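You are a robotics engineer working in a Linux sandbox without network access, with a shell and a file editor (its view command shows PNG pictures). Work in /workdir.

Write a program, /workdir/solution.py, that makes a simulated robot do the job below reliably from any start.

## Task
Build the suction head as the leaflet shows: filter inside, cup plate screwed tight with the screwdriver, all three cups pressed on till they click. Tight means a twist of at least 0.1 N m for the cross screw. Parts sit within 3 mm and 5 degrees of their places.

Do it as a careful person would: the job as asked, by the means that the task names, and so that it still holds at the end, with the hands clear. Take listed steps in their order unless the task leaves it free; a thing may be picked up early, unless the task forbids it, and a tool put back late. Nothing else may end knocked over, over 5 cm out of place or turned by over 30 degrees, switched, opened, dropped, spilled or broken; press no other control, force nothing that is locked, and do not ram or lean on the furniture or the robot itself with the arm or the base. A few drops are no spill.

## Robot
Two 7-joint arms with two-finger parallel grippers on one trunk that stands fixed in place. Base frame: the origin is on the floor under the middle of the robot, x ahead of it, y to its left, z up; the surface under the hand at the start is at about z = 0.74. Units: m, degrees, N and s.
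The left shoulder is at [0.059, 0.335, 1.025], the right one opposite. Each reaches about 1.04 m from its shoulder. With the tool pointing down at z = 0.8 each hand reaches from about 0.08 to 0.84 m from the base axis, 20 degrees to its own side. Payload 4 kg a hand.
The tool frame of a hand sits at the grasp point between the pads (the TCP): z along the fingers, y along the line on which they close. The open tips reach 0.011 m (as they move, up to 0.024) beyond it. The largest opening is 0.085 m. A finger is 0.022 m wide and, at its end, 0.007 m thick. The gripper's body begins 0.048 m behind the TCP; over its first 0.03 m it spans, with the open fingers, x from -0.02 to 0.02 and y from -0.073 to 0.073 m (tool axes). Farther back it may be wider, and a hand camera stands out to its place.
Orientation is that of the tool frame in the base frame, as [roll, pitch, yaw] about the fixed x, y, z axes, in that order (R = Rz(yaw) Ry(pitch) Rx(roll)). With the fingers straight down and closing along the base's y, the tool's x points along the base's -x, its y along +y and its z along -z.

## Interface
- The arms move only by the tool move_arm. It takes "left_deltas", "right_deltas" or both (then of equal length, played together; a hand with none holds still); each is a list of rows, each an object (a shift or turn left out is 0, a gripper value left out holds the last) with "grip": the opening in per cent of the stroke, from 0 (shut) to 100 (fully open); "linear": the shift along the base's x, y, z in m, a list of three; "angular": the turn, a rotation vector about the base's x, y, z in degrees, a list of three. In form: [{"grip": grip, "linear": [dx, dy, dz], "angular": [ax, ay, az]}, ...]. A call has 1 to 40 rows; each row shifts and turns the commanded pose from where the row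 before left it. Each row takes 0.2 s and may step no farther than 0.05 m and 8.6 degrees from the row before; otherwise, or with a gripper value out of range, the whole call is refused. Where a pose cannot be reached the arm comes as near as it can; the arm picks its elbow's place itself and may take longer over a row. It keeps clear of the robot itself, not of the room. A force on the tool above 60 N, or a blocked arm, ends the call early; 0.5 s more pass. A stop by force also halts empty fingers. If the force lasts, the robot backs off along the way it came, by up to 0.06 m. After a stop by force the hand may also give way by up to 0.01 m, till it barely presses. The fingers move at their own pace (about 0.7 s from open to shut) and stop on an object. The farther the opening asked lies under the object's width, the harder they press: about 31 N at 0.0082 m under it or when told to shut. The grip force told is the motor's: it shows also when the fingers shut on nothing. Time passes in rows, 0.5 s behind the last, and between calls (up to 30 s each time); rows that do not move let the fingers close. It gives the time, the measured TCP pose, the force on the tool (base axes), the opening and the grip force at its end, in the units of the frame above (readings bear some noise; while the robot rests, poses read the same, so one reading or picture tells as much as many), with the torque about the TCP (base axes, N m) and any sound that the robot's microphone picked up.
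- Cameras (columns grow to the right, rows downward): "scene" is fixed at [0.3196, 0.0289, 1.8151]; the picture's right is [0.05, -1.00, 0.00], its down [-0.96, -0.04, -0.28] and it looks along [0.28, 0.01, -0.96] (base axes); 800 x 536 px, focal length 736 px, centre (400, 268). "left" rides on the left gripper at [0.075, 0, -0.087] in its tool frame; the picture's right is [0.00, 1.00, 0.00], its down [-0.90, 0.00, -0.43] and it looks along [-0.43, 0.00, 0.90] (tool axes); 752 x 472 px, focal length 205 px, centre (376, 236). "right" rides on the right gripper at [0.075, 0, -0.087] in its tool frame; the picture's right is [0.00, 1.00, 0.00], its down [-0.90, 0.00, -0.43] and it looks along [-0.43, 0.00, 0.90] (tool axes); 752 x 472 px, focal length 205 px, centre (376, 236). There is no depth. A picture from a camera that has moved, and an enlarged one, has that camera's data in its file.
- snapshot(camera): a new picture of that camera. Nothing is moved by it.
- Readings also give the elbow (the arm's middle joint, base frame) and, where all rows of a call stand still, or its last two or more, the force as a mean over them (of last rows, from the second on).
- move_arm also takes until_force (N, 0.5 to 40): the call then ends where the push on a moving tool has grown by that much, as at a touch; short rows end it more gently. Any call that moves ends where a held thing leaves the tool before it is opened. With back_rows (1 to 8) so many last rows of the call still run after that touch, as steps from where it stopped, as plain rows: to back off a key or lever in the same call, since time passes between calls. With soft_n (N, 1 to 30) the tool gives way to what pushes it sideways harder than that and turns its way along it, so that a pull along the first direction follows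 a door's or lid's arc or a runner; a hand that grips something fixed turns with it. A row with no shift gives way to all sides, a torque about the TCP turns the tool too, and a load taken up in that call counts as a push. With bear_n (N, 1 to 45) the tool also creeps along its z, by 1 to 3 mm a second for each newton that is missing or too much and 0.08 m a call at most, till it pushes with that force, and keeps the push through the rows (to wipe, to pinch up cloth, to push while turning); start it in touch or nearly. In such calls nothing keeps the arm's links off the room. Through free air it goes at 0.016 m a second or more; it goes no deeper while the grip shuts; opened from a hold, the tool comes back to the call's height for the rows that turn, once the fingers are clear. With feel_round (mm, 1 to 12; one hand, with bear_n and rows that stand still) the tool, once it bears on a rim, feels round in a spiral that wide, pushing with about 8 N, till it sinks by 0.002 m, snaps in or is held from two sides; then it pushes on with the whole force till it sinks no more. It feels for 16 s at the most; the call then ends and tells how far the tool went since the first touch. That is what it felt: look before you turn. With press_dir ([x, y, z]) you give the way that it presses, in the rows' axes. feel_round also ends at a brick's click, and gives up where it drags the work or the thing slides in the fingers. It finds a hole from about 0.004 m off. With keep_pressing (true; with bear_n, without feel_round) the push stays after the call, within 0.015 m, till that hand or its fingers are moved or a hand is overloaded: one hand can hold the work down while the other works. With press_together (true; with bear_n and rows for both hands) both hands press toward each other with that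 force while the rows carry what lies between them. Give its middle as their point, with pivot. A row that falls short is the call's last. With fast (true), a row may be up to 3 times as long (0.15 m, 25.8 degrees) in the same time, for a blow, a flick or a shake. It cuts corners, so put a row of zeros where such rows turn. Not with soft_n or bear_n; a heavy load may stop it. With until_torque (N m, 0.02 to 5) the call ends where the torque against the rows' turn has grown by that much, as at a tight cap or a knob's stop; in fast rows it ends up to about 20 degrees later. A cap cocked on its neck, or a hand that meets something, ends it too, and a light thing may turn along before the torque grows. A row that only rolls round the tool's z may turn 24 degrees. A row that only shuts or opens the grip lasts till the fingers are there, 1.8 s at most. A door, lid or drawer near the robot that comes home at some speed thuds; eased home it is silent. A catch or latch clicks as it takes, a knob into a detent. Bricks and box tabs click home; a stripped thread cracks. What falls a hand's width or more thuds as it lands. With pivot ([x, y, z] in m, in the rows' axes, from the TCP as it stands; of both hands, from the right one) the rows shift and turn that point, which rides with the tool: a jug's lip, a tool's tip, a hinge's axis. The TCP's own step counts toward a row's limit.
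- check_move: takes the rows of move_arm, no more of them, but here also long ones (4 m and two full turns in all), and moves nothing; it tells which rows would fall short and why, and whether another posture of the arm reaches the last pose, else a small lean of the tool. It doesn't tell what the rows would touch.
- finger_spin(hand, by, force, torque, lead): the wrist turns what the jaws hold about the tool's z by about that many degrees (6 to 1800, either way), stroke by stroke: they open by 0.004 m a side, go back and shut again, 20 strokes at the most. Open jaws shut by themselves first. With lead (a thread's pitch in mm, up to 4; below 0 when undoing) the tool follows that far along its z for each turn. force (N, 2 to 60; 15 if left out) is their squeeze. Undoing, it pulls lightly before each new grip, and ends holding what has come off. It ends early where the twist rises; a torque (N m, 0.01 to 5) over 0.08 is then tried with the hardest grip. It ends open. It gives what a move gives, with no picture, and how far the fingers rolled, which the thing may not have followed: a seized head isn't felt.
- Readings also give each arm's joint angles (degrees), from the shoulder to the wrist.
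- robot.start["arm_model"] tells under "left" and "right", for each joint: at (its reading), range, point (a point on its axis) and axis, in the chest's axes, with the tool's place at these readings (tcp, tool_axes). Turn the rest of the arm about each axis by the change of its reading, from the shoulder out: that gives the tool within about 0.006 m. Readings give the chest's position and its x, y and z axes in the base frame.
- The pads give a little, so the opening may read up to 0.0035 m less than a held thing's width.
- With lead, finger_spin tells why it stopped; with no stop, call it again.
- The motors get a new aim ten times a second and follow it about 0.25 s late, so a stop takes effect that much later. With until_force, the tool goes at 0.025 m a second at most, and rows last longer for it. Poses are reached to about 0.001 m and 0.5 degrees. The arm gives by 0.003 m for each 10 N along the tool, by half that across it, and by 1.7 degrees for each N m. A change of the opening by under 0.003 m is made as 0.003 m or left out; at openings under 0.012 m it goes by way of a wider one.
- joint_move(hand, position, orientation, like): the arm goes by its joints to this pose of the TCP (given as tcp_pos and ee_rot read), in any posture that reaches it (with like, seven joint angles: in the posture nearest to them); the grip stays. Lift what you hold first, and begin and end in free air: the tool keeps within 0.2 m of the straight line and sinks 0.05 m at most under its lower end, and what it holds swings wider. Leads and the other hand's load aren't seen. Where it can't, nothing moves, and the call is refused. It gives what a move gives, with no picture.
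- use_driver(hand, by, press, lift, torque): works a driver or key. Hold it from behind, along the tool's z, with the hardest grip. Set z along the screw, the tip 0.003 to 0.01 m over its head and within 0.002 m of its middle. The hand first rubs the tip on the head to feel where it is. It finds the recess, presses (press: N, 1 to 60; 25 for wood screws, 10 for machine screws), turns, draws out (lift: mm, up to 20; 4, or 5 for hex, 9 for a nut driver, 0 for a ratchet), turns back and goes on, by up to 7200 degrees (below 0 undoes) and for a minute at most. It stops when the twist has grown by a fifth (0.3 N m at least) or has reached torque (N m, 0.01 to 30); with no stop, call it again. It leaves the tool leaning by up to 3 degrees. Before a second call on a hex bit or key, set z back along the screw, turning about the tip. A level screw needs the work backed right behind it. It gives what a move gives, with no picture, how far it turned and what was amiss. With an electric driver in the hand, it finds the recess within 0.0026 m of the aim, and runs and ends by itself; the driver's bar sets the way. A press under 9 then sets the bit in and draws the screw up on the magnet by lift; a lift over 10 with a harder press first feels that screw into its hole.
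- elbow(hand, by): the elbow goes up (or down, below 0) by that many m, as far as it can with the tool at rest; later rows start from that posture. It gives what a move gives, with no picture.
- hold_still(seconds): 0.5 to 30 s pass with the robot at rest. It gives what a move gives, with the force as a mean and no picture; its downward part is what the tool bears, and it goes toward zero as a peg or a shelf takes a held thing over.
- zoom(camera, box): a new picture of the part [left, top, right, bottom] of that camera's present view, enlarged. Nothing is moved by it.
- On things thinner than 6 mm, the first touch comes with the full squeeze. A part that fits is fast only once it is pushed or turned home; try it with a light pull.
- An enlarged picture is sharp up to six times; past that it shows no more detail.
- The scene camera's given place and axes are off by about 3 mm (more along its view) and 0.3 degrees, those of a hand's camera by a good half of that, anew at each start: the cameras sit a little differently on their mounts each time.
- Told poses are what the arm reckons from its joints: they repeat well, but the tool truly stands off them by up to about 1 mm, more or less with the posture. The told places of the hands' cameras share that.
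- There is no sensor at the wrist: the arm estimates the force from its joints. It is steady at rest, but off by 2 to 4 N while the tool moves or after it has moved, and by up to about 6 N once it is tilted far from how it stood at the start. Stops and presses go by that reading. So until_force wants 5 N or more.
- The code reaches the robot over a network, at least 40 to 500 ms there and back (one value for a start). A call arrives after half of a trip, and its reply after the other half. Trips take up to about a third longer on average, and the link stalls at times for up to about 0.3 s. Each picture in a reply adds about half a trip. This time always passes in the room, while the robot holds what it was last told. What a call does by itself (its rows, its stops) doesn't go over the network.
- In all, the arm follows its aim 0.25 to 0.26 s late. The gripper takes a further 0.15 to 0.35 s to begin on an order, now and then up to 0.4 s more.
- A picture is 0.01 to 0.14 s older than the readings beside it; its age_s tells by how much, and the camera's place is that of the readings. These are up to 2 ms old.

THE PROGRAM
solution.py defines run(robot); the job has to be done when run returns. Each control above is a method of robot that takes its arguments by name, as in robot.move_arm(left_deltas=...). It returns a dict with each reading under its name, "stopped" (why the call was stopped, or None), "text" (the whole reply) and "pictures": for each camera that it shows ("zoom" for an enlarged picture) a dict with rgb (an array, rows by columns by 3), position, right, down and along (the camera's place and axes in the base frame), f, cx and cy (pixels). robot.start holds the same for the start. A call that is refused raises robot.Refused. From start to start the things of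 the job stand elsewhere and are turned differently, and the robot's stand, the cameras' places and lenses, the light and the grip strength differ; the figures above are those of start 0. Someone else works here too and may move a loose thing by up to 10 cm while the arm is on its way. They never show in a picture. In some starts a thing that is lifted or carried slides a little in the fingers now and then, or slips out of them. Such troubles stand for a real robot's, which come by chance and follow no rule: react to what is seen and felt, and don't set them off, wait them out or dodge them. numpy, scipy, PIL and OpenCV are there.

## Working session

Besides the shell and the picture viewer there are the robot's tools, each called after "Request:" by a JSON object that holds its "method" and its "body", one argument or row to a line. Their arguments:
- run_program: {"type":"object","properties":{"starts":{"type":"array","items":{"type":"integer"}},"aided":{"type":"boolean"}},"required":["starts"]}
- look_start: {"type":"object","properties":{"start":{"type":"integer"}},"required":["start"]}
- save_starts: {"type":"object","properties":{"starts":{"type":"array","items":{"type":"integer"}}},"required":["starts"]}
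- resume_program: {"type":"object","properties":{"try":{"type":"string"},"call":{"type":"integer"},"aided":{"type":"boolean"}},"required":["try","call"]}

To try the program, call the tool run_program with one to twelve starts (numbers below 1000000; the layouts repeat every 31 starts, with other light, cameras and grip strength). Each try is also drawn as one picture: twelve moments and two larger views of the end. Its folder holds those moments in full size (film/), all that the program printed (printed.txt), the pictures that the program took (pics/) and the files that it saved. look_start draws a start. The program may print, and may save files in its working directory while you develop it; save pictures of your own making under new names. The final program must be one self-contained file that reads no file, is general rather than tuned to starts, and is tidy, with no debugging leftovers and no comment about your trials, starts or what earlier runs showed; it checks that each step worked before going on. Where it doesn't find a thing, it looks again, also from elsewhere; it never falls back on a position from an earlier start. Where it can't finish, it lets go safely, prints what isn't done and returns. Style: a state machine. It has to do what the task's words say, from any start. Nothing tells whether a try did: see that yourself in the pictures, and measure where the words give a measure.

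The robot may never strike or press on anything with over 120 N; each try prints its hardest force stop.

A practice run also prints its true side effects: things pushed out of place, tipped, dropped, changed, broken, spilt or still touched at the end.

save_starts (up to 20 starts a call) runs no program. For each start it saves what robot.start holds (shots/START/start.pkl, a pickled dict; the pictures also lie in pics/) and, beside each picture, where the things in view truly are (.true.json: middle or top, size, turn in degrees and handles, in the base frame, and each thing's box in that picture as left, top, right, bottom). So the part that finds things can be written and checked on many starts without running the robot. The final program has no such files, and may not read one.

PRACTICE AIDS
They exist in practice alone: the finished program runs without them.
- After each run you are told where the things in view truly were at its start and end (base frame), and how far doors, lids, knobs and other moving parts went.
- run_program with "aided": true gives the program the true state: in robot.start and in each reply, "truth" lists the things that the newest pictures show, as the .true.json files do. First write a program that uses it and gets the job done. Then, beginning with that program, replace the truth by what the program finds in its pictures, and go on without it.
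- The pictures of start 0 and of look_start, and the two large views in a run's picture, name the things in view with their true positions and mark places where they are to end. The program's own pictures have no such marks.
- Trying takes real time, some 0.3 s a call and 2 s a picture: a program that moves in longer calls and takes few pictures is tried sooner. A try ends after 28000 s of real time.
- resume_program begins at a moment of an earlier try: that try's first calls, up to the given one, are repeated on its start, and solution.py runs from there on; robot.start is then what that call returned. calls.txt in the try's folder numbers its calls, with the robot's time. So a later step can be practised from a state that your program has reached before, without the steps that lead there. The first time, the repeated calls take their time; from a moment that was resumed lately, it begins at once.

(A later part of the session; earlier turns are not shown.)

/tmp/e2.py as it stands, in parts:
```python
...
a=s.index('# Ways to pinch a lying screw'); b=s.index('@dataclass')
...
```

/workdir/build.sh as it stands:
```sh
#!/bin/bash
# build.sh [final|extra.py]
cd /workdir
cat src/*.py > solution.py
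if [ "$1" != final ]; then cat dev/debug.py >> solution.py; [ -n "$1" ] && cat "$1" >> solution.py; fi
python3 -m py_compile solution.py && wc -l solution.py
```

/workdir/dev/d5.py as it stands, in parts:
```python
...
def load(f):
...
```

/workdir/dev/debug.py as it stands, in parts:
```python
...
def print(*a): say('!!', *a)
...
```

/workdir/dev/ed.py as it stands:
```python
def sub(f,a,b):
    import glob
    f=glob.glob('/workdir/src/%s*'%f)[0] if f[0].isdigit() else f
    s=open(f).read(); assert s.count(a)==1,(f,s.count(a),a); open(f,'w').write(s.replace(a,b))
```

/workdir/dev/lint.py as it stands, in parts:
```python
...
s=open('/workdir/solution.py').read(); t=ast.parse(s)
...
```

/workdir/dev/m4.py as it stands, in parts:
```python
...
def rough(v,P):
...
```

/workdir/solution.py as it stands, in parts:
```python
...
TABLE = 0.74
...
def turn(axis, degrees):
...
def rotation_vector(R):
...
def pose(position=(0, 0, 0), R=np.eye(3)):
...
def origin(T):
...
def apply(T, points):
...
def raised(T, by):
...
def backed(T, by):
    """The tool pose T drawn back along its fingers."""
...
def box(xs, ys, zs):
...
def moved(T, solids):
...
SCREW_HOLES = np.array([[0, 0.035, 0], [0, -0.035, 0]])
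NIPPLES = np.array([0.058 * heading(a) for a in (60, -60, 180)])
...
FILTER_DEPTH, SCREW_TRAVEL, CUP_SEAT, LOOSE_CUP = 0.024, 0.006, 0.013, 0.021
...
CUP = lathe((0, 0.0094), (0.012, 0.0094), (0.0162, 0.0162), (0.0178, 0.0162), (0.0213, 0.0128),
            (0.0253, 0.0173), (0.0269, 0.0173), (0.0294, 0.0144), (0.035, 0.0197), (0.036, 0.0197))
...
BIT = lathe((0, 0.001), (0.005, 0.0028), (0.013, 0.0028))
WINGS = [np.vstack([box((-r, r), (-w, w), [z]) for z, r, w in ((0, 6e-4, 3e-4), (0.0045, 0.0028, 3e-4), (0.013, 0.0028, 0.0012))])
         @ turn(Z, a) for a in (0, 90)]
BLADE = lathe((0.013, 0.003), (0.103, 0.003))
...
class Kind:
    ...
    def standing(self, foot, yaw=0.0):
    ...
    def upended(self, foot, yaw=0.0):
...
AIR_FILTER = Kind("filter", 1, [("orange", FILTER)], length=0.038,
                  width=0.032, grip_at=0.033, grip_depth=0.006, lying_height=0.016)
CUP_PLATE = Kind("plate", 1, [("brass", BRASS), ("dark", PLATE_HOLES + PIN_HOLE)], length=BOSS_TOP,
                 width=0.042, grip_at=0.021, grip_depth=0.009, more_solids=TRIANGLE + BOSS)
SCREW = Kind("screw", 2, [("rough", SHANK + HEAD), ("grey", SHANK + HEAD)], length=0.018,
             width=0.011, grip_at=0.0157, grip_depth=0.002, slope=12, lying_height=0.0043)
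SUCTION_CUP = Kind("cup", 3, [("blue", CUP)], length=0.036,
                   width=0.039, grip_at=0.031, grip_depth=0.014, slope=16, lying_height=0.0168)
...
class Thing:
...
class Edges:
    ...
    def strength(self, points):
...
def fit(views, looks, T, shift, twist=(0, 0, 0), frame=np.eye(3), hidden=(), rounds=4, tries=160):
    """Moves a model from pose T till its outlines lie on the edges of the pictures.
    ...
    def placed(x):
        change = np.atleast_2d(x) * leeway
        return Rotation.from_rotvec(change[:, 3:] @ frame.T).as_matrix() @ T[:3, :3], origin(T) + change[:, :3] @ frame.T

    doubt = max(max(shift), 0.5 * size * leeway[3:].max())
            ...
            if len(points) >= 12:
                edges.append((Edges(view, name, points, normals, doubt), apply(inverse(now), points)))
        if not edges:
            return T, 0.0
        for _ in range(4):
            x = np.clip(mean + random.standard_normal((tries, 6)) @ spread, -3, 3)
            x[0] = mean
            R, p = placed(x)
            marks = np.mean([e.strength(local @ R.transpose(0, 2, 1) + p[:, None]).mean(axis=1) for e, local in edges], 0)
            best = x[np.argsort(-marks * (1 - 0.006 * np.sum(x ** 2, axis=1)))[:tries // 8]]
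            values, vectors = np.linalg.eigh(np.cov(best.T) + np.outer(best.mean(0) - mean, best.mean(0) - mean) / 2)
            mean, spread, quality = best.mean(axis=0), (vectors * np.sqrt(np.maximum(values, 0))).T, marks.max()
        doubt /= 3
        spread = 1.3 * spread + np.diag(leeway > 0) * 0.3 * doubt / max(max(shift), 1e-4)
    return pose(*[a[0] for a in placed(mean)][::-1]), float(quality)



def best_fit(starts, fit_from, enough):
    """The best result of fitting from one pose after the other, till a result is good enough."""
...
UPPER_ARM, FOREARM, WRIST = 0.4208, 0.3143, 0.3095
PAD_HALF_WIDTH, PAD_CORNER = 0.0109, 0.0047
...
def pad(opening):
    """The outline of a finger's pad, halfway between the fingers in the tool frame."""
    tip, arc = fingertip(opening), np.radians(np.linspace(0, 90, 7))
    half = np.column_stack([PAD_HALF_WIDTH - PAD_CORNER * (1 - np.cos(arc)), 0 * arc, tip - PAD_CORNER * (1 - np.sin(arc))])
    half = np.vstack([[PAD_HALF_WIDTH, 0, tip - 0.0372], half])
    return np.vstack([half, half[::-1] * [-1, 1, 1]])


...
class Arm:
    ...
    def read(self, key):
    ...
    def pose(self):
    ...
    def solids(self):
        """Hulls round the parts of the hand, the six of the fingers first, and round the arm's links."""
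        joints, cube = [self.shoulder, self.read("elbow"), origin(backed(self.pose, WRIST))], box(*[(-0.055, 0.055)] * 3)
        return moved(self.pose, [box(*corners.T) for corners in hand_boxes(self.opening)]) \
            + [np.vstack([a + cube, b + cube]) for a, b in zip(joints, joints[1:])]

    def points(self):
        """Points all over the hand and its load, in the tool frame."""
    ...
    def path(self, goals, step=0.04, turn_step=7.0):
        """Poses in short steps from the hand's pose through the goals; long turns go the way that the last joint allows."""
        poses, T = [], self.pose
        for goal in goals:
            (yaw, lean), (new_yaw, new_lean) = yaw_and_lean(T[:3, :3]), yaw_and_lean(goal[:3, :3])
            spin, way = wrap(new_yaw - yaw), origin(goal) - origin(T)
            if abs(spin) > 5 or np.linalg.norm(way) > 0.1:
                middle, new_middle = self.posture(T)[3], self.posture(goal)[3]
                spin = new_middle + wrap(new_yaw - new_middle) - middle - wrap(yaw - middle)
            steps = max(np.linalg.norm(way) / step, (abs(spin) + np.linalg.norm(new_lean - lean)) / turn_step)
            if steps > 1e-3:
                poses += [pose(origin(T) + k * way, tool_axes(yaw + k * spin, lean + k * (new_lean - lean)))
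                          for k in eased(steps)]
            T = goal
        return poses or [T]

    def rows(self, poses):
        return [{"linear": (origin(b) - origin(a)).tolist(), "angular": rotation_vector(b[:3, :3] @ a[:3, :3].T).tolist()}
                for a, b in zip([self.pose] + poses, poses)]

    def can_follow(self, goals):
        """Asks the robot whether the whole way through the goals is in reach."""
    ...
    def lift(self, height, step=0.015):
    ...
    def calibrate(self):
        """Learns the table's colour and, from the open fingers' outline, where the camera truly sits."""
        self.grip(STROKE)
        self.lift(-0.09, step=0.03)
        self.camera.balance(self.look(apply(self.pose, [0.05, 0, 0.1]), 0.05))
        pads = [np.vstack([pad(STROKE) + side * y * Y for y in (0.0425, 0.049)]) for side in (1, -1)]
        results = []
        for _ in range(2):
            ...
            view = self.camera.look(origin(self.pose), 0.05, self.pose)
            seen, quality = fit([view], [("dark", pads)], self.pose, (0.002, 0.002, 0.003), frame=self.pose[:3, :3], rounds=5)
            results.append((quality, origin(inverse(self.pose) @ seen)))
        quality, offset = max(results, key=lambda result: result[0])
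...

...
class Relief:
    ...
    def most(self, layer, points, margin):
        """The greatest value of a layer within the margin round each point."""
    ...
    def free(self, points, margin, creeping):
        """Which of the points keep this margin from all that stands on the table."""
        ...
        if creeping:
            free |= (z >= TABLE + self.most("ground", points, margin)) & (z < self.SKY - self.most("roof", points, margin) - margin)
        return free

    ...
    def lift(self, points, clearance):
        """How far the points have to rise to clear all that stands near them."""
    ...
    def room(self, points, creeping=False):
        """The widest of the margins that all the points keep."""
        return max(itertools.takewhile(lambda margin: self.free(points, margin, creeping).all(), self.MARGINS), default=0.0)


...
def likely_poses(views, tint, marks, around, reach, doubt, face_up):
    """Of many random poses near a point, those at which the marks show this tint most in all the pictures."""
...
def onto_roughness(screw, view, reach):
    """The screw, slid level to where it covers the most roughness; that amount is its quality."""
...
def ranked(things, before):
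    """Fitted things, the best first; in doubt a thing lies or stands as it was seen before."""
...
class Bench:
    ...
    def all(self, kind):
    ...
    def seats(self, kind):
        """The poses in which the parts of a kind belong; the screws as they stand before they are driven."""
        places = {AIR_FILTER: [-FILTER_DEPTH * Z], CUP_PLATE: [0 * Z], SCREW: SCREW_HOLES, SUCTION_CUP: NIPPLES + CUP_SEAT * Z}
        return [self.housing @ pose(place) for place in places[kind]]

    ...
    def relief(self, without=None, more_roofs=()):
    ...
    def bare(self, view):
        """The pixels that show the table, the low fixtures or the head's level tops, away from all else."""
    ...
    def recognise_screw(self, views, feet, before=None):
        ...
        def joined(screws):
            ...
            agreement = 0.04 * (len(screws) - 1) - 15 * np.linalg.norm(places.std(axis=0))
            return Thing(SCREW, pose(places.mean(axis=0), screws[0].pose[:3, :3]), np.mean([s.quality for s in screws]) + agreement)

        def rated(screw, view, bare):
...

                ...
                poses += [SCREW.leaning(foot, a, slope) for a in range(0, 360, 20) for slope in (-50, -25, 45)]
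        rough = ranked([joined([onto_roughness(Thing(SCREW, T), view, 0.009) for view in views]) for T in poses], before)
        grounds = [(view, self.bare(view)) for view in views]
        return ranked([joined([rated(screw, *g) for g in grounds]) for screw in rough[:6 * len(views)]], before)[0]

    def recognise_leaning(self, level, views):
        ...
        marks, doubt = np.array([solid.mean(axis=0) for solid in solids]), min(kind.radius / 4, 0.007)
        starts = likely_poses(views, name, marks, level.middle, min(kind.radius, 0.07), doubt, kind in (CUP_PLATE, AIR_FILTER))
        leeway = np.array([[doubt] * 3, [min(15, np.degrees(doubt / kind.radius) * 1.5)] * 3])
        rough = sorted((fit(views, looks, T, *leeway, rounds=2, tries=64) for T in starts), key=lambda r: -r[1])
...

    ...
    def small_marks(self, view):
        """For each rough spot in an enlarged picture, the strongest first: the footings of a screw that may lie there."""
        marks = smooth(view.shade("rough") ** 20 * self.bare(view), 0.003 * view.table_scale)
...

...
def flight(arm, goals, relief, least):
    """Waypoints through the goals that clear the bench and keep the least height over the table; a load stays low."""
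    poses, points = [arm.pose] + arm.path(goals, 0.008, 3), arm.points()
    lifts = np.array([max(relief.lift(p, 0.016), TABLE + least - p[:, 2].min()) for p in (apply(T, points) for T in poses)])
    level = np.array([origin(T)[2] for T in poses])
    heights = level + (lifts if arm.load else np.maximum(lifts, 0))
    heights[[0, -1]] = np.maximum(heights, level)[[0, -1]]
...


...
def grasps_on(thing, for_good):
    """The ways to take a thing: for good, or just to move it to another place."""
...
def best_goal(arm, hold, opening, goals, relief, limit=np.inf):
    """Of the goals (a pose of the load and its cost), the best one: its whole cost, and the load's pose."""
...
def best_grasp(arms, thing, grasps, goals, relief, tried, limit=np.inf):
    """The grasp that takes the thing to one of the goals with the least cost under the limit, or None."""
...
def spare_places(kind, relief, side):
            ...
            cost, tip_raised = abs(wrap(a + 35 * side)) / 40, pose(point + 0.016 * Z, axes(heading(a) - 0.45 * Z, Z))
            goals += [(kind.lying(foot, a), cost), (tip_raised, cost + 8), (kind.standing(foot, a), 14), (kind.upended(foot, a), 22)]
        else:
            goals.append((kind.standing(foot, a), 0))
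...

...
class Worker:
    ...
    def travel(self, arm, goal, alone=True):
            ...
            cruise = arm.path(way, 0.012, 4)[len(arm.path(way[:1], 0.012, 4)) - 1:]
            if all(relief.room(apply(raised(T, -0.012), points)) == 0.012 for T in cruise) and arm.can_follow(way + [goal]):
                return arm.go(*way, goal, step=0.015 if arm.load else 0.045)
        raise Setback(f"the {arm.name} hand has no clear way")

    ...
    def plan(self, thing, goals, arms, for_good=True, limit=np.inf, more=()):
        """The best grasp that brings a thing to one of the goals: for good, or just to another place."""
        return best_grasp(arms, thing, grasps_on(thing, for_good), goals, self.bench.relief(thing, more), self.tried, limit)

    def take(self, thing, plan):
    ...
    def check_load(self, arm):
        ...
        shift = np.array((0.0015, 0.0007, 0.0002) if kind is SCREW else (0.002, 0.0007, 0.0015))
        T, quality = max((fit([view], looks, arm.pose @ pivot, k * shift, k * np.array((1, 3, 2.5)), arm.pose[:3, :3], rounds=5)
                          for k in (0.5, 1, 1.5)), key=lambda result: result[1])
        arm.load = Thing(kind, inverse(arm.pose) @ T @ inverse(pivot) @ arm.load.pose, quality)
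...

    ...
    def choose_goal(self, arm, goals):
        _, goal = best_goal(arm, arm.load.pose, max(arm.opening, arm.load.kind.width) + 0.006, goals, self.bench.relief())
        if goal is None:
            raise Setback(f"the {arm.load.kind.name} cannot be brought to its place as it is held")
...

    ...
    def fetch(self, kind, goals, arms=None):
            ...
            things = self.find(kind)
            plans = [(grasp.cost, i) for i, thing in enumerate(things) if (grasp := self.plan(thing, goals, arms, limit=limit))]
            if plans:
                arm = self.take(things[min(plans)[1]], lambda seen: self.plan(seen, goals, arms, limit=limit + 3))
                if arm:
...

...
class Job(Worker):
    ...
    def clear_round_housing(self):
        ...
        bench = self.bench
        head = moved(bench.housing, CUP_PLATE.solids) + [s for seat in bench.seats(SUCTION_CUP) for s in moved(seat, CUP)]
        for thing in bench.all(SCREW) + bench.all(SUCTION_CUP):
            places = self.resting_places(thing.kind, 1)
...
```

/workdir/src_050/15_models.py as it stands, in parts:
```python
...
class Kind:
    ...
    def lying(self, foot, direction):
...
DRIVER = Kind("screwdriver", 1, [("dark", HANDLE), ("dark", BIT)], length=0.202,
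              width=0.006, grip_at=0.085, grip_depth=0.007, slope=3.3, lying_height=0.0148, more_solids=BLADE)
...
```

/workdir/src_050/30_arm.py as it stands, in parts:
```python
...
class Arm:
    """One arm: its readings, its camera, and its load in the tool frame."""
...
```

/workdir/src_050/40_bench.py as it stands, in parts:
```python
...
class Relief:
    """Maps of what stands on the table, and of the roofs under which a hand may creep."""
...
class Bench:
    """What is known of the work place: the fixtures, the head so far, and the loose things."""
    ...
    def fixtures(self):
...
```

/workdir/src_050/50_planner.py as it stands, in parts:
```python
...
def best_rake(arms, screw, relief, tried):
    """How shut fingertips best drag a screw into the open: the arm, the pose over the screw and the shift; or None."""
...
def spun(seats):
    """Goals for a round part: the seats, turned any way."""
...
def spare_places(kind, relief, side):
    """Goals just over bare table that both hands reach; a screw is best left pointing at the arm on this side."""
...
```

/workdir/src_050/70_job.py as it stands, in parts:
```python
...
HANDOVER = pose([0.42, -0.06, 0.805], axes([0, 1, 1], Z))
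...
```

```bash
cd /workdir; cat > /tmp/tidy.py <<'E'
exec(open('/workdir/dev/ed.py').read())
sub('15','''WINGS = [np.vstack([box((-r, r), (-w, w), [z]) for z, r, w in ((0, 6e-4, 3e-4), (0.0045, 0.0028, 3e-4), (0.013, 0.0028, 0.0012))])
         @ turn(Z, a) for a in (0, 90)]''','''WING_PROFILE = ((0, 0.0006, 0.0003), (0.0045, 0.0028, 0.0003), (0.013, 0.0028, 0.0012))
WINGS = [np.vstack([box((-r, r), (-w, w), [z]) for z, r, w in WING_PROFILE]) @ turn(Z, a) for a in (0, 90)]''')
sub('20','''        return Rotation.from_rotvec(change[:, 3:] @ frame.T).as_matrix() @ T[:3, :3], origin(T) + change[:, :3] @ frame.T
''','''        turned = Rotation.from_rotvec(change[:, 3:] @ frame.T).as_matrix()
        return turned @ T[:3, :3], origin(T) + change[:, :3] @ frame.T
''')
sub('20','''            marks = np.mean([e.strength(local @ R.transpose(0, 2, 1) + p[:, None]).mean(axis=1) for e, local in edges], 0)
''','''            marks = np.mean([edge.strength(local @ R.transpose(0, 2, 1) + p[:, None]).mean(axis=1)
                             for edge, local in edges], axis=0)
''')
sub('20','float(quality)\n\n\n\ndef best_fit','float(quality)\n\n\ndef best_fit')
sub('30','''    half = np.column_stack([PAD_HALF_WIDTH - PAD_CORNER * (1 - np.cos(arc)), 0 * arc, tip - PAD_CORNER * (1 - np.sin(arc))])
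    half = np.vstack([[PAD_HALF_WIDTH, 0, tip - 0.0372], half])
''','''    corner = [PAD_HALF_WIDTH, 0, tip] - PAD_CORNER * np.column_stack([1 - np.cos(arc), 0 * arc, 1 - np.sin(arc)])
    half = np.vstack([[PAD_HALF_WIDTH, 0, tip - 0.0372], corner])
''')
sub('30','''        joints, cube = [self.shoulder, self.read("elbow"), origin(backed(self.pose, WRIST))], box(*[(-0.055, 0.055)] * 3)
''','''        joints = [self.shoulder, self.read("elbow"), origin(backed(self.pose, WRIST))]
        cube = box(*[(-0.055, 0.055)] * 3)
''')
sub('30','''"""Poses in short steps from the hand's pose through the goals; long turns go the way that the last joint allows."""''',
'''"""Poses in short steps from the hand's pose through the goals; long turns go the way the last joint allows."""''')
sub('30','''        return [{"linear": (origin(b) - origin(a)).tolist(), "angular": rotation_vector(b[:3, :3] @ a[:3, :3].T).tolist()}
''','''        return [{"linear": (origin(b) - origin(a)).tolist(),
                 "angular": rotation_vector(b[:3, :3] @ a[:3, :3].T).tolist()}
''')
sub('30','''self.pose, (0.002, 0.002, 0.003), frame=self.pose[:3, :3], rounds=5)''','''self.pose, (0.002, 0.002, 0.003),
                                frame=self.pose[:3, :3], rounds=5)''')
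sub('40','''            free |= (z >= TABLE + self.most("ground", points, margin)) & (z < self.SKY - self.most("roof", points, margin) - margin)
''','''            ground, roof = TABLE + self.most("ground", points, margin), self.SKY - self.most("roof", points, margin)
            free |= (z >= ground) & (z < roof - margin)
''')
sub('40','''        return max(itertools.takewhile(lambda margin: self.free(points, margin, creeping).all(), self.MARGINS), default=0.0)
''','''        kept = itertools.takewhile(lambda margin: self.free(points, margin, creeping).all(), self.MARGINS)
        return max(kept, default=0.0)
''')
sub('40','''CUP_PLATE: [0 * Z], SCREW: SCREW_HOLES, SUCTION_CUP: NIPPLES + CUP_SEAT * Z}''','''CUP_PLATE: [0 * Z],
                  SCREW: SCREW_HOLES, SUCTION_CUP: NIPPLES + CUP_SEAT * Z}''')
sub('40','''            return Thing(SCREW, pose(places.mean(axis=0), screws[0].pose[:3, :3]), np.mean([s.quality for s in screws]) + agreement)
''','''            quality = np.mean([screw.quality for screw in screws]) + agreement
            return Thing(SCREW, pose(places.mean(axis=0), screws[0].pose[:3, :3]), quality)
''')
sub('40','''        rough = ranked([joined([onto_roughness(Thing(SCREW, T), view, 0.009) for view in views]) for T in poses], before)
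        grounds = [(view, self.bare(view)) for view in views]
        return ranked([joined([rated(screw, *g) for g in grounds]) for screw in rough[:6 * len(views)]], before)[0]
''','''        rough = [joined([onto_roughness(Thing(SCREW, T), view, 0.009) for view in views]) for T in poses]
        likely, grounds = ranked(rough, before)[:6 * len(views)], [(view, self.bare(view)) for view in views]
        return ranked([joined([rated(screw, *ground) for ground in grounds]) for screw in likely], before)[0]
''')
sub('40','''        starts = likely_poses(views, name, marks, level.middle, min(kind.radius, 0.07), doubt, kind in (CUP_PLATE, AIR_FILTER))
''','''        face_up = kind in (CUP_PLATE, AIR_FILTER)
        starts = likely_poses(views, name, marks, level.middle, min(kind.radius, 0.07), doubt, face_up)
''')
sub('40','''"""For each rough spot in an enlarged picture, the strongest first: the footings of a screw that may lie there."""''',
'''"""For each rough spot in an enlarged picture, the strongest first: the footings of a screw there."""''')
sub('50','''    poses, points = [arm.pose] + arm.path(goals, 0.008, 3), arm.points()
    lifts = np.array([max(relief.lift(p, 0.016), TABLE + least - p[:, 2].min()) for p in (apply(T, points) for T in poses)])
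''','''    poses, points = [arm.pose] + arm.path(goals, 0.008, 3), arm.points()
    swept = (apply(T, points) for T in poses)
    lifts = np.array([max(relief.lift(p, 0.016), TABLE + least - p[:, 2].min()) for p in swept])
''')
sub('50','''(tip_raised, cost + 8), (kind.standing(foot, a), 14), (kind.upended(foot, a), 22)]''','''(tip_raised, cost + 8),
                      (kind.standing(foot, a), 14), (kind.upended(foot, a), 22)]''')
sub('60','''            if all(relief.room(apply(raised(T, -0.012), points)) == 0.012 for T in cruise) and arm.can_follow(way + [goal]):
''','''            clear = all(relief.room(apply(raised(T, -0.012), points)) == 0.012 for T in cruise)
            if clear and arm.can_follow(way + [goal]):
''')
sub('60','''        return best_grasp(arms, thing, grasps_on(thing, for_good), goals, self.bench.relief(thing, more), self.tried, limit)
''','''        relief = self.bench.relief(thing, more)
        return best_grasp(arms, thing, grasps_on(thing, for_good), goals, relief, self.tried, limit)
''')
sub('60','''        T, quality = max((fit([view], looks, arm.pose @ pivot, k * shift, k * np.array((1, 3, 2.5)), arm.pose[:3, :3], rounds=5)
''','''        twist = np.array((1, 3, 2.5))
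        T, quality = max((fit([view], looks, arm.pose @ pivot, k * shift, k * twist, arm.pose[:3, :3], rounds=5)
''')
sub('60','''        _, goal = best_goal(arm, arm.load.pose, max(arm.opening, arm.load.kind.width) + 0.006, goals, self.bench.relief())
''','''        opening = max(arm.opening, arm.load.kind.width) + 0.006
        _, goal = best_goal(arm, arm.load.pose, opening, goals, self.bench.relief())
''')
sub('60','''            plans = [(grasp.cost, i) for i, thing in enumerate(things) if (grasp := self.plan(thing, goals, arms, limit=limit))]
''','''            plans = [(grasp.cost, i) for i, thing in enumerate(things)
                     if (grasp := self.plan(thing, goals, arms, limit=limit))]
''')
sub('70','''        head = moved(bench.housing, CUP_PLATE.solids) + [s for seat in bench.seats(SUCTION_CUP) for s in moved(seat, CUP)]
''','''        cups = [solid for seat in bench.seats(SUCTION_CUP) for solid in moved(seat, CUP)]
        head = moved(bench.housing, CUP_PLATE.solids) + cups
''')
E
python3 /tmp/tidy.py; ./build.sh final; python3 dev/lint.py; grep -n -B3 -A1 '^# ------' solution.py | head -80; ./build.sh; ls runs | sed 's/.*start//' | sort -n | uniq | tr '\n' ' '
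```

```text
2082 solution.py
unused ['_']
standing {'self'}
refit {'self'}
check_load {'self'}
set_in {'self'}
release {'self'}
set_bit {'self'}
22-    """A step did not work; its state may be tried again."""
23-
24-
25:# --------------------------------------------------------------------- geometry
26-
--
151-    return sorted((p for p in grid if np.linalg.norm(p) < pitch * (rings + 0.01)), key=np.linalg.norm)
152-
153-
154:# ------------------------------------------------------------- the parts' shapes
155-# A turned part has its origin at the end that goes into the assembly; its z runs to the other end.
--
295-    def floor(self):
296-        return np.vstack(self.solids)[:, 2].min()
297-
298:# ----------------------------------------------------------------------- vision
299-
--
526-            break
527-    return best
528-
529:# ------------------------------------------------------------------------- arms
530-
--
807-            raise Setback(f"the {self.name} camera does not show the fingers")
808-        self.camera.error = self.camera.error - offset
809-
810:# -------------------------------------------------------------------- the bench
811-
--
1145-        points = [view.at_height((u, v), TABLE + 0.004) for v, u in sorted(peaks, key=lambda p: -marks[p[0], p[1]])]
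1146-        return [feet for point in points if self.on_table(point) and (feet := self.footings(SCREW, view, point))]
1147-
1148:# --------------------------------------------------------------------- planning
1149-
--
1389-            goals.append((kind.lying(foot, a), 12 + abs(wrap(a - 180)) / 40))
1390-    return sorted(goals, key=lambda goal: goal[1])
1391-
1392:# ----------------------------------------------------------- finding and handling
1393-
--
1875-                return
1876-        raise Setback("the screw does not get tight")
1877-
1878:# ---------------------------------------------------------------------- the job
1879-
2279 solution.py
0 1 2 3 4 5 6 7 8 9 10 11 12 13 14 15 16 17 18 19 20 31 32 33 34 35 36 37 38 39 40 41 42 43 44 45 46 47 48 49 50 51 62 63 64 65 66 67 68 69 70 71 72 73 74 75 77 78 98 104 108 110 130 131 139 167 168 
```

```bash
cd /workdir; for f in src/[2-7]*; do sed -i '1i\\' $f; done; ./build.sh final; grep -n -B3 -A1 '^# ------' solution.py | sed -n 12,30p; ./build.sh
```

```text
2088 solution.py
--
296-        return np.vstack(self.solids)[:, 2].min()
297-
298-
299:# ----------------------------------------------------------------------- vision
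300-
--
528-    return best
529-
530-
531:# ------------------------------------------------------------------------- arms
532-
--
810-        self.camera.error = self.camera.error - offset
811-
812-
813:# -------------------------------------------------------------------- the bench
814-
--
2285 solution.py
```

Request:
{"method": "run_program", "body": {
  "starts": [93,94,95,96,97,99,100,101,102,103,135,170],
  "aided": true
}}

```text
start 93: the program ran to its end; ended at 1800 s after 914 calls; force stops 0; side effects: none; picture: runs/051_start93/film.png
truly, at the start (base frame, m): air filter middle [0.667, 0.181, 0.759], turned -29.0 degrees; cup plate middle [0.606, 0.457, 0.755], turned -56.0 degrees; cross screw middle [0.722, -0.047, 0.744], turned -29.0 degrees; cross screw middle [0.665, -0.007, 0.744], turned 11.0 degrees; suction cup middle [0.644, -0.278, 0.758], turned 32.0 degrees; suction cup middle [0.727, 0.158, 0.758], turned 92.0 degrees; suction cup middle [0.705, -0.194, 0.758], turned -172.0 degrees; cross screwdriver middle [0.551, -0.128, 0.755], turned -81.0 degrees
truly, at the end (base frame, m): air filter middle [0.6, 0.091, 0.81], turned -113.0 degrees; cup plate middle [0.585, 0.09, 0.83], turned -90.0 degrees; cross screw middle [0.6, 0.125, 0.818], turned 99.0 degrees; cross screw middle [0.6, 0.055, 0.818], turned -151.0 degrees; suction cup middle [0.542, 0.09, 0.846], turned -107.0 degrees; suction cup middle [0.629, 0.141, 0.846], turned 160.0 degrees; suction cup middle [0.63, 0.04, 0.846], turned 128.0 degrees

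start 94: the program ran to its end; ended at 1915 s after 952 calls; force stops 0; side effects: none; picture: runs/051_start94/film.png
truly, at the start (base frame, m): air filter middle [0.511, 0.243, 0.759], turned -11.0 degrees; cup plate middle [0.561, 0.505, 0.755], turned 178.0 degrees; cross screw middle [0.634, 0.25, 0.744], turned -30.0 degrees; cross screw middle [0.911, -0.092, 0.744], turned 107.0 degrees; suction cup middle [0.729, 0.111, 0.758], turned -76.0 degrees; suction cup middle [0.771, 0.047, 0.758], turned -75.0 degrees; suction cup middle [0.575, 0.045, 0.758], turned 27.0 degrees; cross screwdriver middle [0.483, -0.015, 0.755], turned -84.0 degrees
truly, at the end (base frame, m): air filter middle [0.65, 0.14, 0.81], turned -90.0 degrees; cup plate middle [0.635, 0.141, 0.83], turned -91.0 degrees; cross screw middle [0.65, 0.175, 0.818], turned 36.0 degrees; cross screw middle [0.65, 0.105, 0.818], turned -113.0 degrees; suction cup middle [0.593, 0.141, 0.846], turned -110.0 degrees; suction cup middle [0.679, 0.09, 0.846], turned -141.0 degrees; suction cup middle [0.68, 0.19, 0.846], turned 94.0 degrees

start 95: the program ran to its end; ended at 1592 s after 826 calls; force stops 0; side effects: none; picture: runs/051_start95/film.png
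truly, at the start (base frame, m): air filter middle [0.743, 0.203, 0.759], turned -152.0 degrees; cup plate middle [0.496, 0.133, 0.755], turned 95.0 degrees; cross screw middle [0.69, 0.14, 0.744], turned -111.0 degrees; cross screw middle [0.647, -0.328, 0.744], turned -74.0 degrees; suction cup middle [0.753, 0.137, 0.758], turned -82.0 degrees; suction cup middle [0.477, -0.003, 0.758], turned -123.0 degrees; suction cup middle [0.707, -0.287, 0.758], turned -116.0 degrees; cross screwdriver middle [0.525, -0.177, 0.755], turned -66.0 degrees
truly, at the end (base frame, m): air filter middle [0.6, 0.041, 0.81], turned -23.0 degrees; cup plate middle [0.585, 0.041, 0.83], turned -90.0 degrees; cross screw middle [0.6, 0.075, 0.818], turned 70.0 degrees; cross screw middle [0.6, 0.005, 0.818], turned -88.0 degrees; suction cup middle [0.542, 0.041, 0.846], turned 103.0 degrees; suction cup middle [0.63, 0.091, 0.847], turned -18.0 degrees; suction cup middle [0.629, -0.01, 0.846], turned 134.0 degrees

start 96: the program ran to its end; ended at 1645 s after 895 calls; force stops 0; side effects: none; picture: runs/051_start96/film.png
truly, at the start (base frame, m): air filter middle [0.772, 0.293, 0.759], turned 48.0 degrees; cup plate middle [0.627, 0.445, 0.755], turned 131.0 degrees; cross screw middle [0.758, -0.255, 0.744], turned -113.0 degrees; cross screw middle [0.674, 0.021, 0.744], turned 75.0 degrees; suction cup middle [0.655, -0.232, 0.758], turned -112.0 degrees; suction cup middle [0.498, 0.16, 0.758], turned -53.0 degrees; suction cup middle [0.772, -0.203, 0.758], turned 158.0 degrees; cross screwdriver middle [0.543, -0.02, 0.755], turned -102.0 degrees
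truly, at the end (base frame, m): air filter middle [0.65, 0.141, 0.81], turned -28.0 degrees; cup plate middle [0.635, 0.141, 0.83], turned -90.0 degrees; cross screw middle [0.65, 0.175, 0.818], turned 114.0 degrees; cross screw middle [0.65, 0.105, 0.818], turned -143.0 degrees; suction cup middle [0.592, 0.141, 0.847], turned 152.0 degrees; suction cup middle [0.679, 0.19, 0.847], turned -3.0 degrees; suction cup middle [0.678, 0.09, 0.846], turned 138.0 degrees

start 97: the program ran to its end; ended at 1891 s after 1021 calls; force stops 0; side effects: none; picture: runs/051_start97/film.png
truly, at the start (base frame, m): air filter middle [0.452, 0.198, 0.759], turned -141.0 degrees; cup plate middle [0.706, 0.239, 0.755], turned 77.0 degrees; cross screw middle [0.755, 0.006, 0.744], turned 65.0 degrees; cross screw middle [0.753, 0.073, 0.744], turned -84.0 degrees; suction cup middle [0.677, 0.015, 0.758], turned -9.0 degrees; suction cup middle [0.508, 0.056, 0.758], turned -75.0 degrees; suction cup middle [0.733, -0.258, 0.758], turned -21.0 degrees; cross screwdriver middle [0.466, -0.12, 0.755], turned -123.0 degrees
truly, at the end (base frame, m): air filter middle [0.65, 0.09, 0.81], turned -67.0 degrees; cup plate middle [0.635, 0.09, 0.83], turned -90.0 degrees; cross screw middle [0.65, 0.055, 0.818], turned 79.0 degrees; cross screw middle [0.65, 0.125, 0.818], turned 64.0 degrees; suction cup middle [0.592, 0.09, 0.846], turned 38.0 degrees; suction cup middle [0.679, 0.14, 0.846], turned 47.0 degrees; suction cup middle [0.679, 0.04, 0.846], turned -50.0 degrees

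start 99: the program ran to its end; ended at 1590 s after 799 calls; force stops 0; side effects: none; picture: runs/051_start99/film.png
truly, at the start (base frame, m): air filter middle [0.584, 0.269, 0.759], turned 113.0 degrees; cup plate middle [0.576, 0.437, 0.755], turned -150.0 degrees; cross screw middle [0.73, -0.072, 0.744], turned -46.0 degrees; cross screw middle [0.755, 0.054, 0.744], turned 133.0 degrees; suction cup middle [0.636, -0.246, 0.758], turned 116.0 degrees; suction cup middle [0.652, 0.25, 0.758], turned -58.0 degrees; suction cup middle [0.594, 0.013, 0.758], turned 21.0 degrees; cross screwdriver middle [0.487, -0.062, 0.755], turned -59.0 degrees
truly, at the end (base frame, m): air filter middle [0.6, 0.14, 0.81], turned 168.0 degrees; cup plate middle [0.585, 0.14, 0.83], turned -90.0 degrees; cross screw middle [0.6, 0.175, 0.818], turned 97.0 degrees; cross screw middle [0.6, 0.105, 0.818], turned -94.0 degrees; suction cup middle [0.542, 0.14, 0.846], turned 12.0 degrees; suction cup middle [0.629, 0.089, 0.846], turned -112.0 degrees; suction cup middle [0.629, 0.19, 0.846], turned 98.0 degrees

start 100: the program ran to its end; ended at 1893 s after 861 calls; force stops 0; side effects: none; picture: runs/051_start100/film.png
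truly, at the start (base frame, m): air filter middle [0.741, 0.11, 0.759], turned -128.0 degrees; cup plate middle [0.663, 0.331, 0.755], turned -134.0 degrees; cross screw middle [0.831, -0.282, 0.744], turned -63.0 degrees; cross screw middle [0.768, -0.181, 0.744], turned 140.0 degrees; suction cup middle [0.665, -0.038, 0.758], turned -143.0 degrees; suction cup middle [0.676, -0.281, 0.758], turned 154.0 degrees; suction cup middle [0.689, -0.167, 0.77], turned -178.0 degrees; cross screwdriver middle [0.446, -0.095, 0.755], turned -72.0 degrees
truly, at the end (base frame, m): air filter middle [0.65, 0.09, 0.81], turned 51.0 degrees; cup plate middle [0.635, 0.09, 0.83], turned -90.0 degrees; cross screw middle [0.65, 0.055, 0.818], turned -120.0 degrees; cross screw middle [0.65, 0.125, 0.818], turned 120.0 degrees; suction cup middle [0.592, 0.09, 0.846], turned -169.0 degrees; suction cup middle [0.679, 0.04, 0.846], turned 128.0 degrees; suction cup middle [0.68, 0.14, 0.846], turned 122.0 degrees

start 101: the program ran to its end; ended at 1649 s after 811 calls; force stops 0; side effects: none; picture: runs/051_start101/film.png
truly, at the start (base frame, m): air filter middle [0.507, -0.084, 0.759], turned 53.0 degrees; cup plate middle [0.508, 0.306, 0.755], turned -106.0 degrees; cross screw middle [0.728, -0.012, 0.744], turned 26.0 degrees; cross screw middle [0.508, -0.143, 0.744], turned -119.0 degrees; suction cup middle [0.445, 0.004, 0.758], turned -7.0 degrees; suction cup middle [0.757, 0.044, 0.758], turned 89.0 degrees; suction cup middle [0.744, -0.296, 0.758], turned -63.0 degrees; cross screwdriver middle [0.459, -0.272, 0.755], turned -96.0 degrees
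truly, at the end (base frame, m): air filter middle [0.6, -0.01, 0.81], turned 149.0 degrees; cup plate middle [0.585, -0.01, 0.83], turned -90.0 degrees; cross screw middle [0.6, 0.025, 0.818], turned 79.0 degrees; cross screw middle [0.6, -0.045, 0.818], turned -119.0 degrees; suction cup middle [0.542, -0.01, 0.846], turned -103.0 degrees; suction cup middle [0.629, 0.04, 0.846], turned -13.0 degrees; suction cup middle [0.629, -0.06, 0.846], turned -132.0 degrees; cross screwdriver middle [0.459, -0.275, 0.755], turned -97.0 degrees

start 102: the program ran to its end; ended at 1605 s after 836 calls; force stops 0; side effects: none; picture: runs/051_start102/film.png
truly, at the start (base frame, m): air filter middle [0.478, 0.146, 0.759], turned -89.0 degrees; cup plate middle [0.641, 0.266, 0.755], turned 142.0 degrees; cross screw middle [0.483, 0.03, 0.744], turned -11.0 degrees; cross screw middle [0.649, -0.061, 0.744], turned -74.0 degrees; suction cup middle [0.639, -0.114, 0.77], turned 58.0 degrees; suction cup middle [0.704, -0.033, 0.758], turned -18.0 degrees; suction cup middle [0.721, -0.155, 0.758], turned -84.0 degrees; cross screwdriver middle [0.387, -0.095, 0.755], turned -123.0 degrees; leaflet middle [0.875, 0.134, 0.873], turned -85.0 degrees
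truly, at the end (base frame, m): air filter middle [0.6, 0.04, 0.81], turned -179.0 degrees; cup plate middle [0.585, 0.041, 0.83], turned -90.0 degrees; cross screw middle [0.6, 0.075, 0.818], turned 78.0 degrees; cross screw middle [0.6, 0.005, 0.818], turned -95.0 degrees; suction cup middle [0.629, -0.01, 0.846], turned -27.0 degrees; suction cup middle [0.63, 0.09, 0.846], turned -157.0 degrees; suction cup middle [0.542, 0.041, 0.846], turned -152.0 degrees

start 103: the program ran to its end; ended at 1707 s after 864 calls; force stops 0; side effects: none; picture: runs/051_start103/film.png
truly, at the start (base frame, m): air filter middle [0.653, 0.126, 0.759], turned -38.0 degrees; cup plate middle [0.578, 0.273, 0.755], turned 20.0 degrees; cross screw middle [0.771, -0.168, 0.744], turned 13.0 degrees; cross screw middle [0.786, -0.237, 0.744], turned -36.0 degrees; suction cup middle [0.603, -0.037, 0.758], turned -30.0 degrees; suction cup middle [0.651, -0.312, 0.758], turned 115.0 degrees; suction cup middle [0.709, -0.073, 0.758], turned 133.0 degrees; cross screwdriver middle [0.467, -0.088, 0.755], turned -110.0 degrees
truly, at the end (base frame, m): air filter middle [0.65, 0.041, 0.81], turned 33.0 degrees; cup plate middle [0.635, 0.04, 0.83], turned -90.0 degrees; cross screw middle [0.65, 0.005, 0.818], turned -89.0 degrees; cross screw middle [0.65, 0.075, 0.818], turned 115.0 degrees; suction cup middle [0.592, 0.04, 0.846], turned 145.0 degrees; suction cup middle [0.679, 0.091, 0.846], turned 53.0 degrees; suction cup middle [0.679, -0.01, 0.846], turned 5.0 degrees

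start 135: the program ran to its end; ended at 1473 s after 798 calls; force stops 0; side effects: none; picture: runs/051_start135/film.png
truly, at the start (base frame, m): air filter middle [0.511, 0.041, 0.759], turned -17.0 degrees; cup plate middle [0.585, 0.333, 0.755], turned -112.0 degrees; cross screw middle [0.684, -0.295, 0.744], turned 154.0 degrees; cross screw middle [0.763, 0.098, 0.744], turned -57.0 degrees; suction cup middle [0.74, 0.182, 0.758], turned 56.0 degrees; suction cup middle [0.567, 0.185, 0.756], turned -2.0 degrees; suction cup middle [0.58, -0.065, 0.758], turned -89.0 degrees; cross screwdriver middle [0.466, -0.14, 0.755], turned -112.0 degrees
truly, at the end (base frame, m): air filter middle [0.6, 0.089, 0.81], turned 95.0 degrees; cup plate middle [0.585, 0.09, 0.83], turned -90.0 degrees; cross screw middle [0.6, 0.055, 0.818], turned -110.0 degrees; cross screw middle [0.6, 0.125, 0.818], turned 123.0 degrees; suction cup middle [0.629, 0.14, 0.846], turned 149.0 degrees; suction cup middle [0.629, 0.04, 0.846], turned -79.0 degrees; suction cup middle [0.542, 0.09, 0.846], turned 172.0 degrees

start 170: the program ran to its end; ended at 1817 s after 957 calls; force stops 0; side effects: none; picture: runs/051_start170/film.png
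truly, at the start (base frame, m): air filter middle [0.564, 0.124, 0.759], turned -11.0 degrees; cup plate middle [0.558, 0.292, 0.755], turned 120.0 degrees; cross screw middle [0.706, 0.168, 0.744], turned -72.0 degrees; cross screw middle [0.656, 0.147, 0.744], turned -81.0 degrees; suction cup middle [0.529, -0.051, 0.758], turned 58.0 degrees; suction cup middle [0.767, -0.267, 0.756], turned -88.0 degrees; suction cup middle [0.609, -0.153, 0.756], turned -98.0 degrees; cross screwdriver middle [0.531, -0.219, 0.755], turned -74.0 degrees
truly, at the end (base frame, m): air filter middle [0.65, 0.041, 0.81], turned 89.0 degrees; cup plate middle [0.635, 0.041, 0.83], turned -91.0 degrees; cross screw middle [0.65, 0.005, 0.818], turned -133.0 degrees; cross screw middle [0.65, 0.075, 0.818], turned 86.0 degrees; suction cup middle [0.592, 0.041, 0.846], turned -36.0 degrees; suction cup middle [0.68, 0.09, 0.846], turned -143.0 degrees; suction cup middle [0.678, -0.01, 0.846], turned 112.0 degrees
```

```bash
cd /workdir; python3 dev/fin.py '051*'; python3 dev/rep.py '051*' 220 | grep -v "^ *[0-9]* lean "; cat runs/051_start93/printed.txt | tail -20
```

```text
051_start100 [('filte', 0.81, 0), ('screw', 0.818, 0), ('screw', 0.818, 0), ('plate', 0.83, 0), ('cup', 0.846, 1), ('cup', 0.846, 1), ('cup', 0.846, 3)]
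    straighten [(0.8, 0.8), (-1.2, 1.8), (-0.1, 0.8)]
    tight ['True', 'True']
051_start101 [('filte', 0.81, 0), ('screw', 0.818, 0), ('screw', 0.818, 0), ('plate', 0.83, 0), ('cup', 0.846, 1), ('cup', 0.846, 0), ('cup', 0.846, 0)]
    straighten [(0.2, 1.5), (0.1, 2.4), (0.7, 1.8), (0.6, -0.4)]
    tight ['True', 'True']
051_start102 [('filte', 0.81, 0), ('screw', 0.818, 0), ('screw', 0.818, 0), ('plate', 0.83, 0), ('cup', 0.846, 0), ('cup', 0.846, 0), ('cup', 0.846, 3)]
    straighten [(0.2, -0.2), (-0.1, 1.3), (-0.1, 1.2)]
    tight ['True', 'True']
051_start103 [('filte', 0.81, 0), ('screw', 0.818, 0), ('screw', 0.818, 0), ('plate', 0.83, 0), ('cup', 0.846, 1), ('cup', 0.846, 0), ('cup', 0.846, 1)]
    straighten [(-0.2, 1.8), (0.8, 0.7), (0.1, 1.2)]
    tight ['True', 'True']
051_start135 [('filte', 0.81, 0), ('screw', 0.818, 0), ('screw', 0.818, 0), ('plate', 0.83, 0), ('cup', 0.846, 1), ('cup', 0.846, 2), ('cup', 0.846, 1)]
    straighten [(-0.1, -0.3), (-0.3, -0.5), (0.4, 0.4)]
    tight ['True', 'True']
051_start170 [('filte', 0.81, 0), ('screw', 0.818, 0), ('screw', 0.818, 0), ('plate', 0.83, 0), ('cup', 0.846, 1), ('cup', 0.846, 2), ('cup', 0.846, 2)]
    straighten [(-0.5, 2.7), (-0.3, 2.1), (-2.8, -0.4), (-2.6, -0.6), (-2.2, -1.6), (-2.2, -1.9), (-1.8, -2.0), (-0.5, 1.0)]
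    tight ['False', 'True', 'True']
051_start93 [('filte', 0.81, 0), ('screw', 0.818, 0), ('screw', 0.818, 0), ('plate', 0.83, 0), ('cup', 0.846, 1), ('cup', 0.846, 1), ('cup', 0.846, 0)]
    straighten [(-0.8, 0.5), (0.2, 0.1), (-0.3, 3.0), (-0.2, 1.4)]
    tight ['True', 'True']
051_start94 [('filte', 0.81, 0), ('screw', 0.818, 0), ('screw', 0.818, 0), ('plate', 0.83, 0), ('cup', 0.846, 2), ('cup', 0.846, 1), ('cup', 0.846, 0)]
    straighten [(0.0, 0.5), (-0.3, 0.7), (-1.0, -0.0)]
    tight ['True', 'True']
051_start95 [('filte', 0.81, 0), ('screw', 0.818, 0), ('screw', 0.818, 0), ('plate', 0.83, 0), ('cup', 0.846, 0), ('cup', 0.846, 1), ('cup', 0.847, 1)]
    straighten [(1.4, 3.4), (1.0, 0.8), (-0.1, -0.3), (0.1, -0.3)]
    tight ['True', 'True']
051_start96 [('filte', 0.81, 0), ('screw', 0.818, 0), ('screw', 0.818, 0), ('plate', 0.83, 0), ('cup', 0.847, 2), ('cup', 0.846, 2), ('cup', 0.847, 2)]
    straighten [(1.9, 0.8), (-2.3, 0.7), (-1.7, 0.3), (0.9, -0.6)]
    tight ['True', 'True']
051_start97 [('filte', 0.81, 0), ('screw', 0.818, 0), ('screw', 0.818, 0), ('plate', 0.83, 0), ('cup', 0.846, 1), ('cup', 0.846, 1), ('cup', 0.846, 0)]
    straighten [(0.2, 0.5), (0.3, 0.9), (-2.1, 1.5), (-1.7, 1.3)]
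    tight ['True', 'True']
051_start99 [('filte', 0.81, 0), ('screw', 0.818, 0), ('screw', 0.818, 0), ('plate', 0.83, 0), ('cup', 0.846, 2), ('cup', 0.846, 2), ('cup', 0.846, 0)]
    straighten [(0.1, 0.4), (-1.2, 1.6), (2.0, 0.8)]
    tight ['True', 'True']
== 051_start93
   68 insert_filter: the filter is not where it was 
   213 stand_screw: the screw slipped out of the right hand 
   219 LANDED [([0.122, -0.137, -0.071], 78), ([-0.182, -0.011, -0.071], 78)] 
   914 The suction head is built. 
== 051_start94
   73 insert_filter: the filter is not where it was 
   236 seat_plate: the plate slipped out of the left hand 
   242 LANDED [([-0.052, 0.182, -0.06], 0)] 
   952 The suction head is built. 
== 051_start95
   826 The suction head is built. 
== 051_start96
   180 stand_screw: the screw slipped out of the left hand 
   186 LANDED [([0.108, -0.395, -0.071], 78), ([-0.038, -0.127, -0.066], 180)] 
   895 The suction head is built. 
== 051_start97
   122 clear_round_housing: the screw slipped out of the right hand 
   128 LANDED [([-0.115, -0.048, -0.071], 78), ([0.103, -0.016, -0.071], 78)] 
   279 seat_plate: the plate slipped out of the left hand 
   285 LANDED [([0.037, 0.136, -0.057], 4)] 
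   1021 The suction head is built. 
== 051_start99
   799 The suction head is built. 
== 051_start100
   861 The suction head is built. 
== 051_start101
   811 The suction head is built. 
== 051_start102
   836 The suction head is built. 
== 051_start103
   864 The suction head is built. 
== 051_start135
   798 The suction head is built. 
== 051_start170
   863 A cup may not stand quite straight. 
   957 The suction head is built. 
```

View /workdir/runs/051_start170/film.png

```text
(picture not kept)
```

```bash
cd /workdir; cat dev/lib.py; cat > dev/d34.py <<'E'
"""feasibility of taking each kind anywhere in the layouts' ranges"""
exec(open('/workdir/dev/lib.py').read())
cv2.setNumThreads(1)
def fake(name):
    a=Arm.__new__(Arm); a.name=name; a.side=1 if name=='left' else -1; a.shoulder=np.array([0.059,0.335*a.side,1.025]); a.load=None
    a.readings={name+'_tcp_pos':[0.28,0.55*a.side,0.95],name+'_ee_rot':[180,0,180+90*a.side],name+'_opening':0.085}
    return a
arms=[fake('left'),fake('right')]
HS=[(x,y) for x in (.6,.65) for y in (-.01,.04,.09,.14,.19)]
RANGES={'filter':(AIR_FILTER,(-.22,.19),(-.14,.24)),'plate':(CUP_PLATE,(-.2,.17),(.05,.42)),'screw':(SCREW,(-.2,.28),(-.43,.17)),'cup':(SUCTION_CUP,(-.2,.2),(-.43,.17)),'driver':(DRIVER,(-.25,-.03),(-.3,-.1))}
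K,XR,YR=RANGES[sys.argv[1]]
def case(i):
    rnd=np.random.default_rng(i); h=np.array([*HS[i%10],0.815])
    b=Bench(pose(h),pose([h[0]+rnd.uniform(0.26,0.30),h[1]+rnd.uniform(-.11,.13),TABLE],turn(Z,rnd.uniform(-8,8))))
    if K in (SCREW,SUCTION_CUP,DRIVER): b.mounted=[Thing(CUP_PLATE,b.housing)]
    g=Relief(b.fixtures(),[])
    while True:
        p=np.array([rnd.uniform(*XR),rnd.uniform(*YR)]); foot=np.array([*(h[:2]+p),TABLE]); a=rnd.uniform(0,360)
        if K is DRIVER: T=K.lying(foot,rnd.uniform(-130,-50))
        elif K is SCREW or K is SUCTION_CUP and i%3==0: T=K.lying(foot,a)
        else: T=K.standing(foot,a)
        s=Thing(K,T)
        if g.free(np.vstack(s.solids)+0.003*Z,0.012,False).all(): return b,s,p
def one(i):
    b,s,p=case(i); b.loose=[s]; t0=time.process_time()
    goals={AIR_FILTER:spun(b.seats(AIR_FILTER)),CUP_PLATE:[(b.housing,0)],SCREW:spun([raised(x,0.002) for x in b.seats(SCREW)]),SUCTION_CUP:spun(b.seats(SUCTION_CUP)),DRIVER:[(HANDOVER,0)]}[K]
    A=arms[1:] if K is DRIVER else arms
    g=best_grasp(A,s,grasps_on(s,True),goals,b.relief(s),[]); how='direct'
    if not g or g.cost>19:
        places=[(raised(s.pose,0.003),0)] if K is DRIVER else spare_places(K,b.relief(),1)
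        g2=best_grasp(arms,s,grasps_on(s,False),places,b.relief(s),[])
        if g2: g,how=g2,'aside'
        elif not g and K is SCREW and best_rake(arms,s,b.relief(s),[]): how='rake'
        elif not g: how='none'
    return i,s.middle,how,g and g.cost,time.process_time()-t0,origin(b.leaflet),p
if __name__=='__main__':
    from multiprocessing import Pool
    with Pool(2) as pl: R=pl.map(one,range(int(sys.argv[2])),2)
    print(sys.argv[1],Counter(r[2] for r in R),'cpu',np.mean([r[4] for r in R]).round(1))
    for r in R:
        if r[2] in('none','rake') or r[3]>22: print('  ',r[0],r[1].round(3),'rel',r[6].round(3),r[2],r[3] and round(r[3],1),'leaflet',r[5][:2].round(3))
E
export OMP_NUM_THREADS=1 OPENBLAS_NUM_THREADS=1; for k in filter plate driver; do timeout 180 python3 dev/d34.py $k 200; done
```

```text
import glob,pickle,sys,time,json,os
sys.path.insert(0,'/workdir')
from mont import mont
for _f in sorted(glob.glob('/workdir/src/*.py')): exec(compile(open(_f).read(),_f,'exec'))
np.set_printoptions(precision=4,suppress=True,linewidth=200)
def logs():
    for f in sorted(glob.glob('/workdir/runs/0[12]*/log.pkl'),key=lambda f:int(f.split('start')[1].split('/')[0])):
        yield int(f.split('start')[1].split('/')[0]),pickle.load(open(f,'rb'))
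def whites(log):
    w={}
    for l in log:
        if l['tag']=='fingers': w[l['cam']]=np.median(l['pic']['rgb'][:250,250:500].reshape(-1,3),0)
        if l['tag']=='tile' and 'scene' not in w: w['scene']=np.median(l['pic']['rgb'].reshape(-1,3),0)
    return w
def draw(view,items,ctr=None,half=None,k=1):
    im=np.clip(view.rgb*150,0,255).astype(np.uint8)[...,::-1].copy()
    off=np.zeros(2)
    if ctr is not None:
        c=view.project(ctr); h=int(half*view.scale(ctr)); off=np.round(c)-h
        im=cv2.warpAffine(im,np.array([[1,0,-off[0]],[0,1,-off[1]]],float),(2*h,2*h)); k=k/(2*h)
    if k!=1: im=cv2.resize(im,None,fx=k,fy=k,interpolation=cv2.INTER_CUBIC)
    for solids in items:
        p,n=view.outline(solids,count=90)
        for u in (view.project(p)-off+0.5)*k-0.5: cv2.circle(im,(int(u[0]*8),int(u[1]*8)),5,(0,0,255),-1,cv2.LINE_AA,3)
    return im
filter Counter({'direct': 200}) cpu 0.4
plate Counter({'direct': 200}) cpu 0.4
driver Counter({'direct': 200}) cpu 0.2
```

```bash
cd /workdir; export OMP_NUM_THREADS=1 OPENBLAS_NUM_THREADS=1; for k in cup screw; do timeout 280 python3 dev/d34.py $k 300; done
```

```text
cup Counter({'direct': 296, 'aside': 3, 'none': 1}) cpu 0.4
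   45 [ 0.775 -0.134  0.757] rel [ 0.125 -0.124] aside 23.7 leaflet [0.933 0.007]
   90 [0.68  0.074 0.757] rel [0.08  0.084] aside 23.5 leaflet [0.875 0.044]
   225 [ 0.542 -0.046  0.757] rel [-0.108 -0.036] aside 23.4 leaflet [ 0.934 -0.016]
   246 [0.738 0.071 0.757] rel [0.088 0.031] none None leaflet [0.92  0.006]
screw Counter({'direct': 203, 'aside': 97}) cpu 0.8
```

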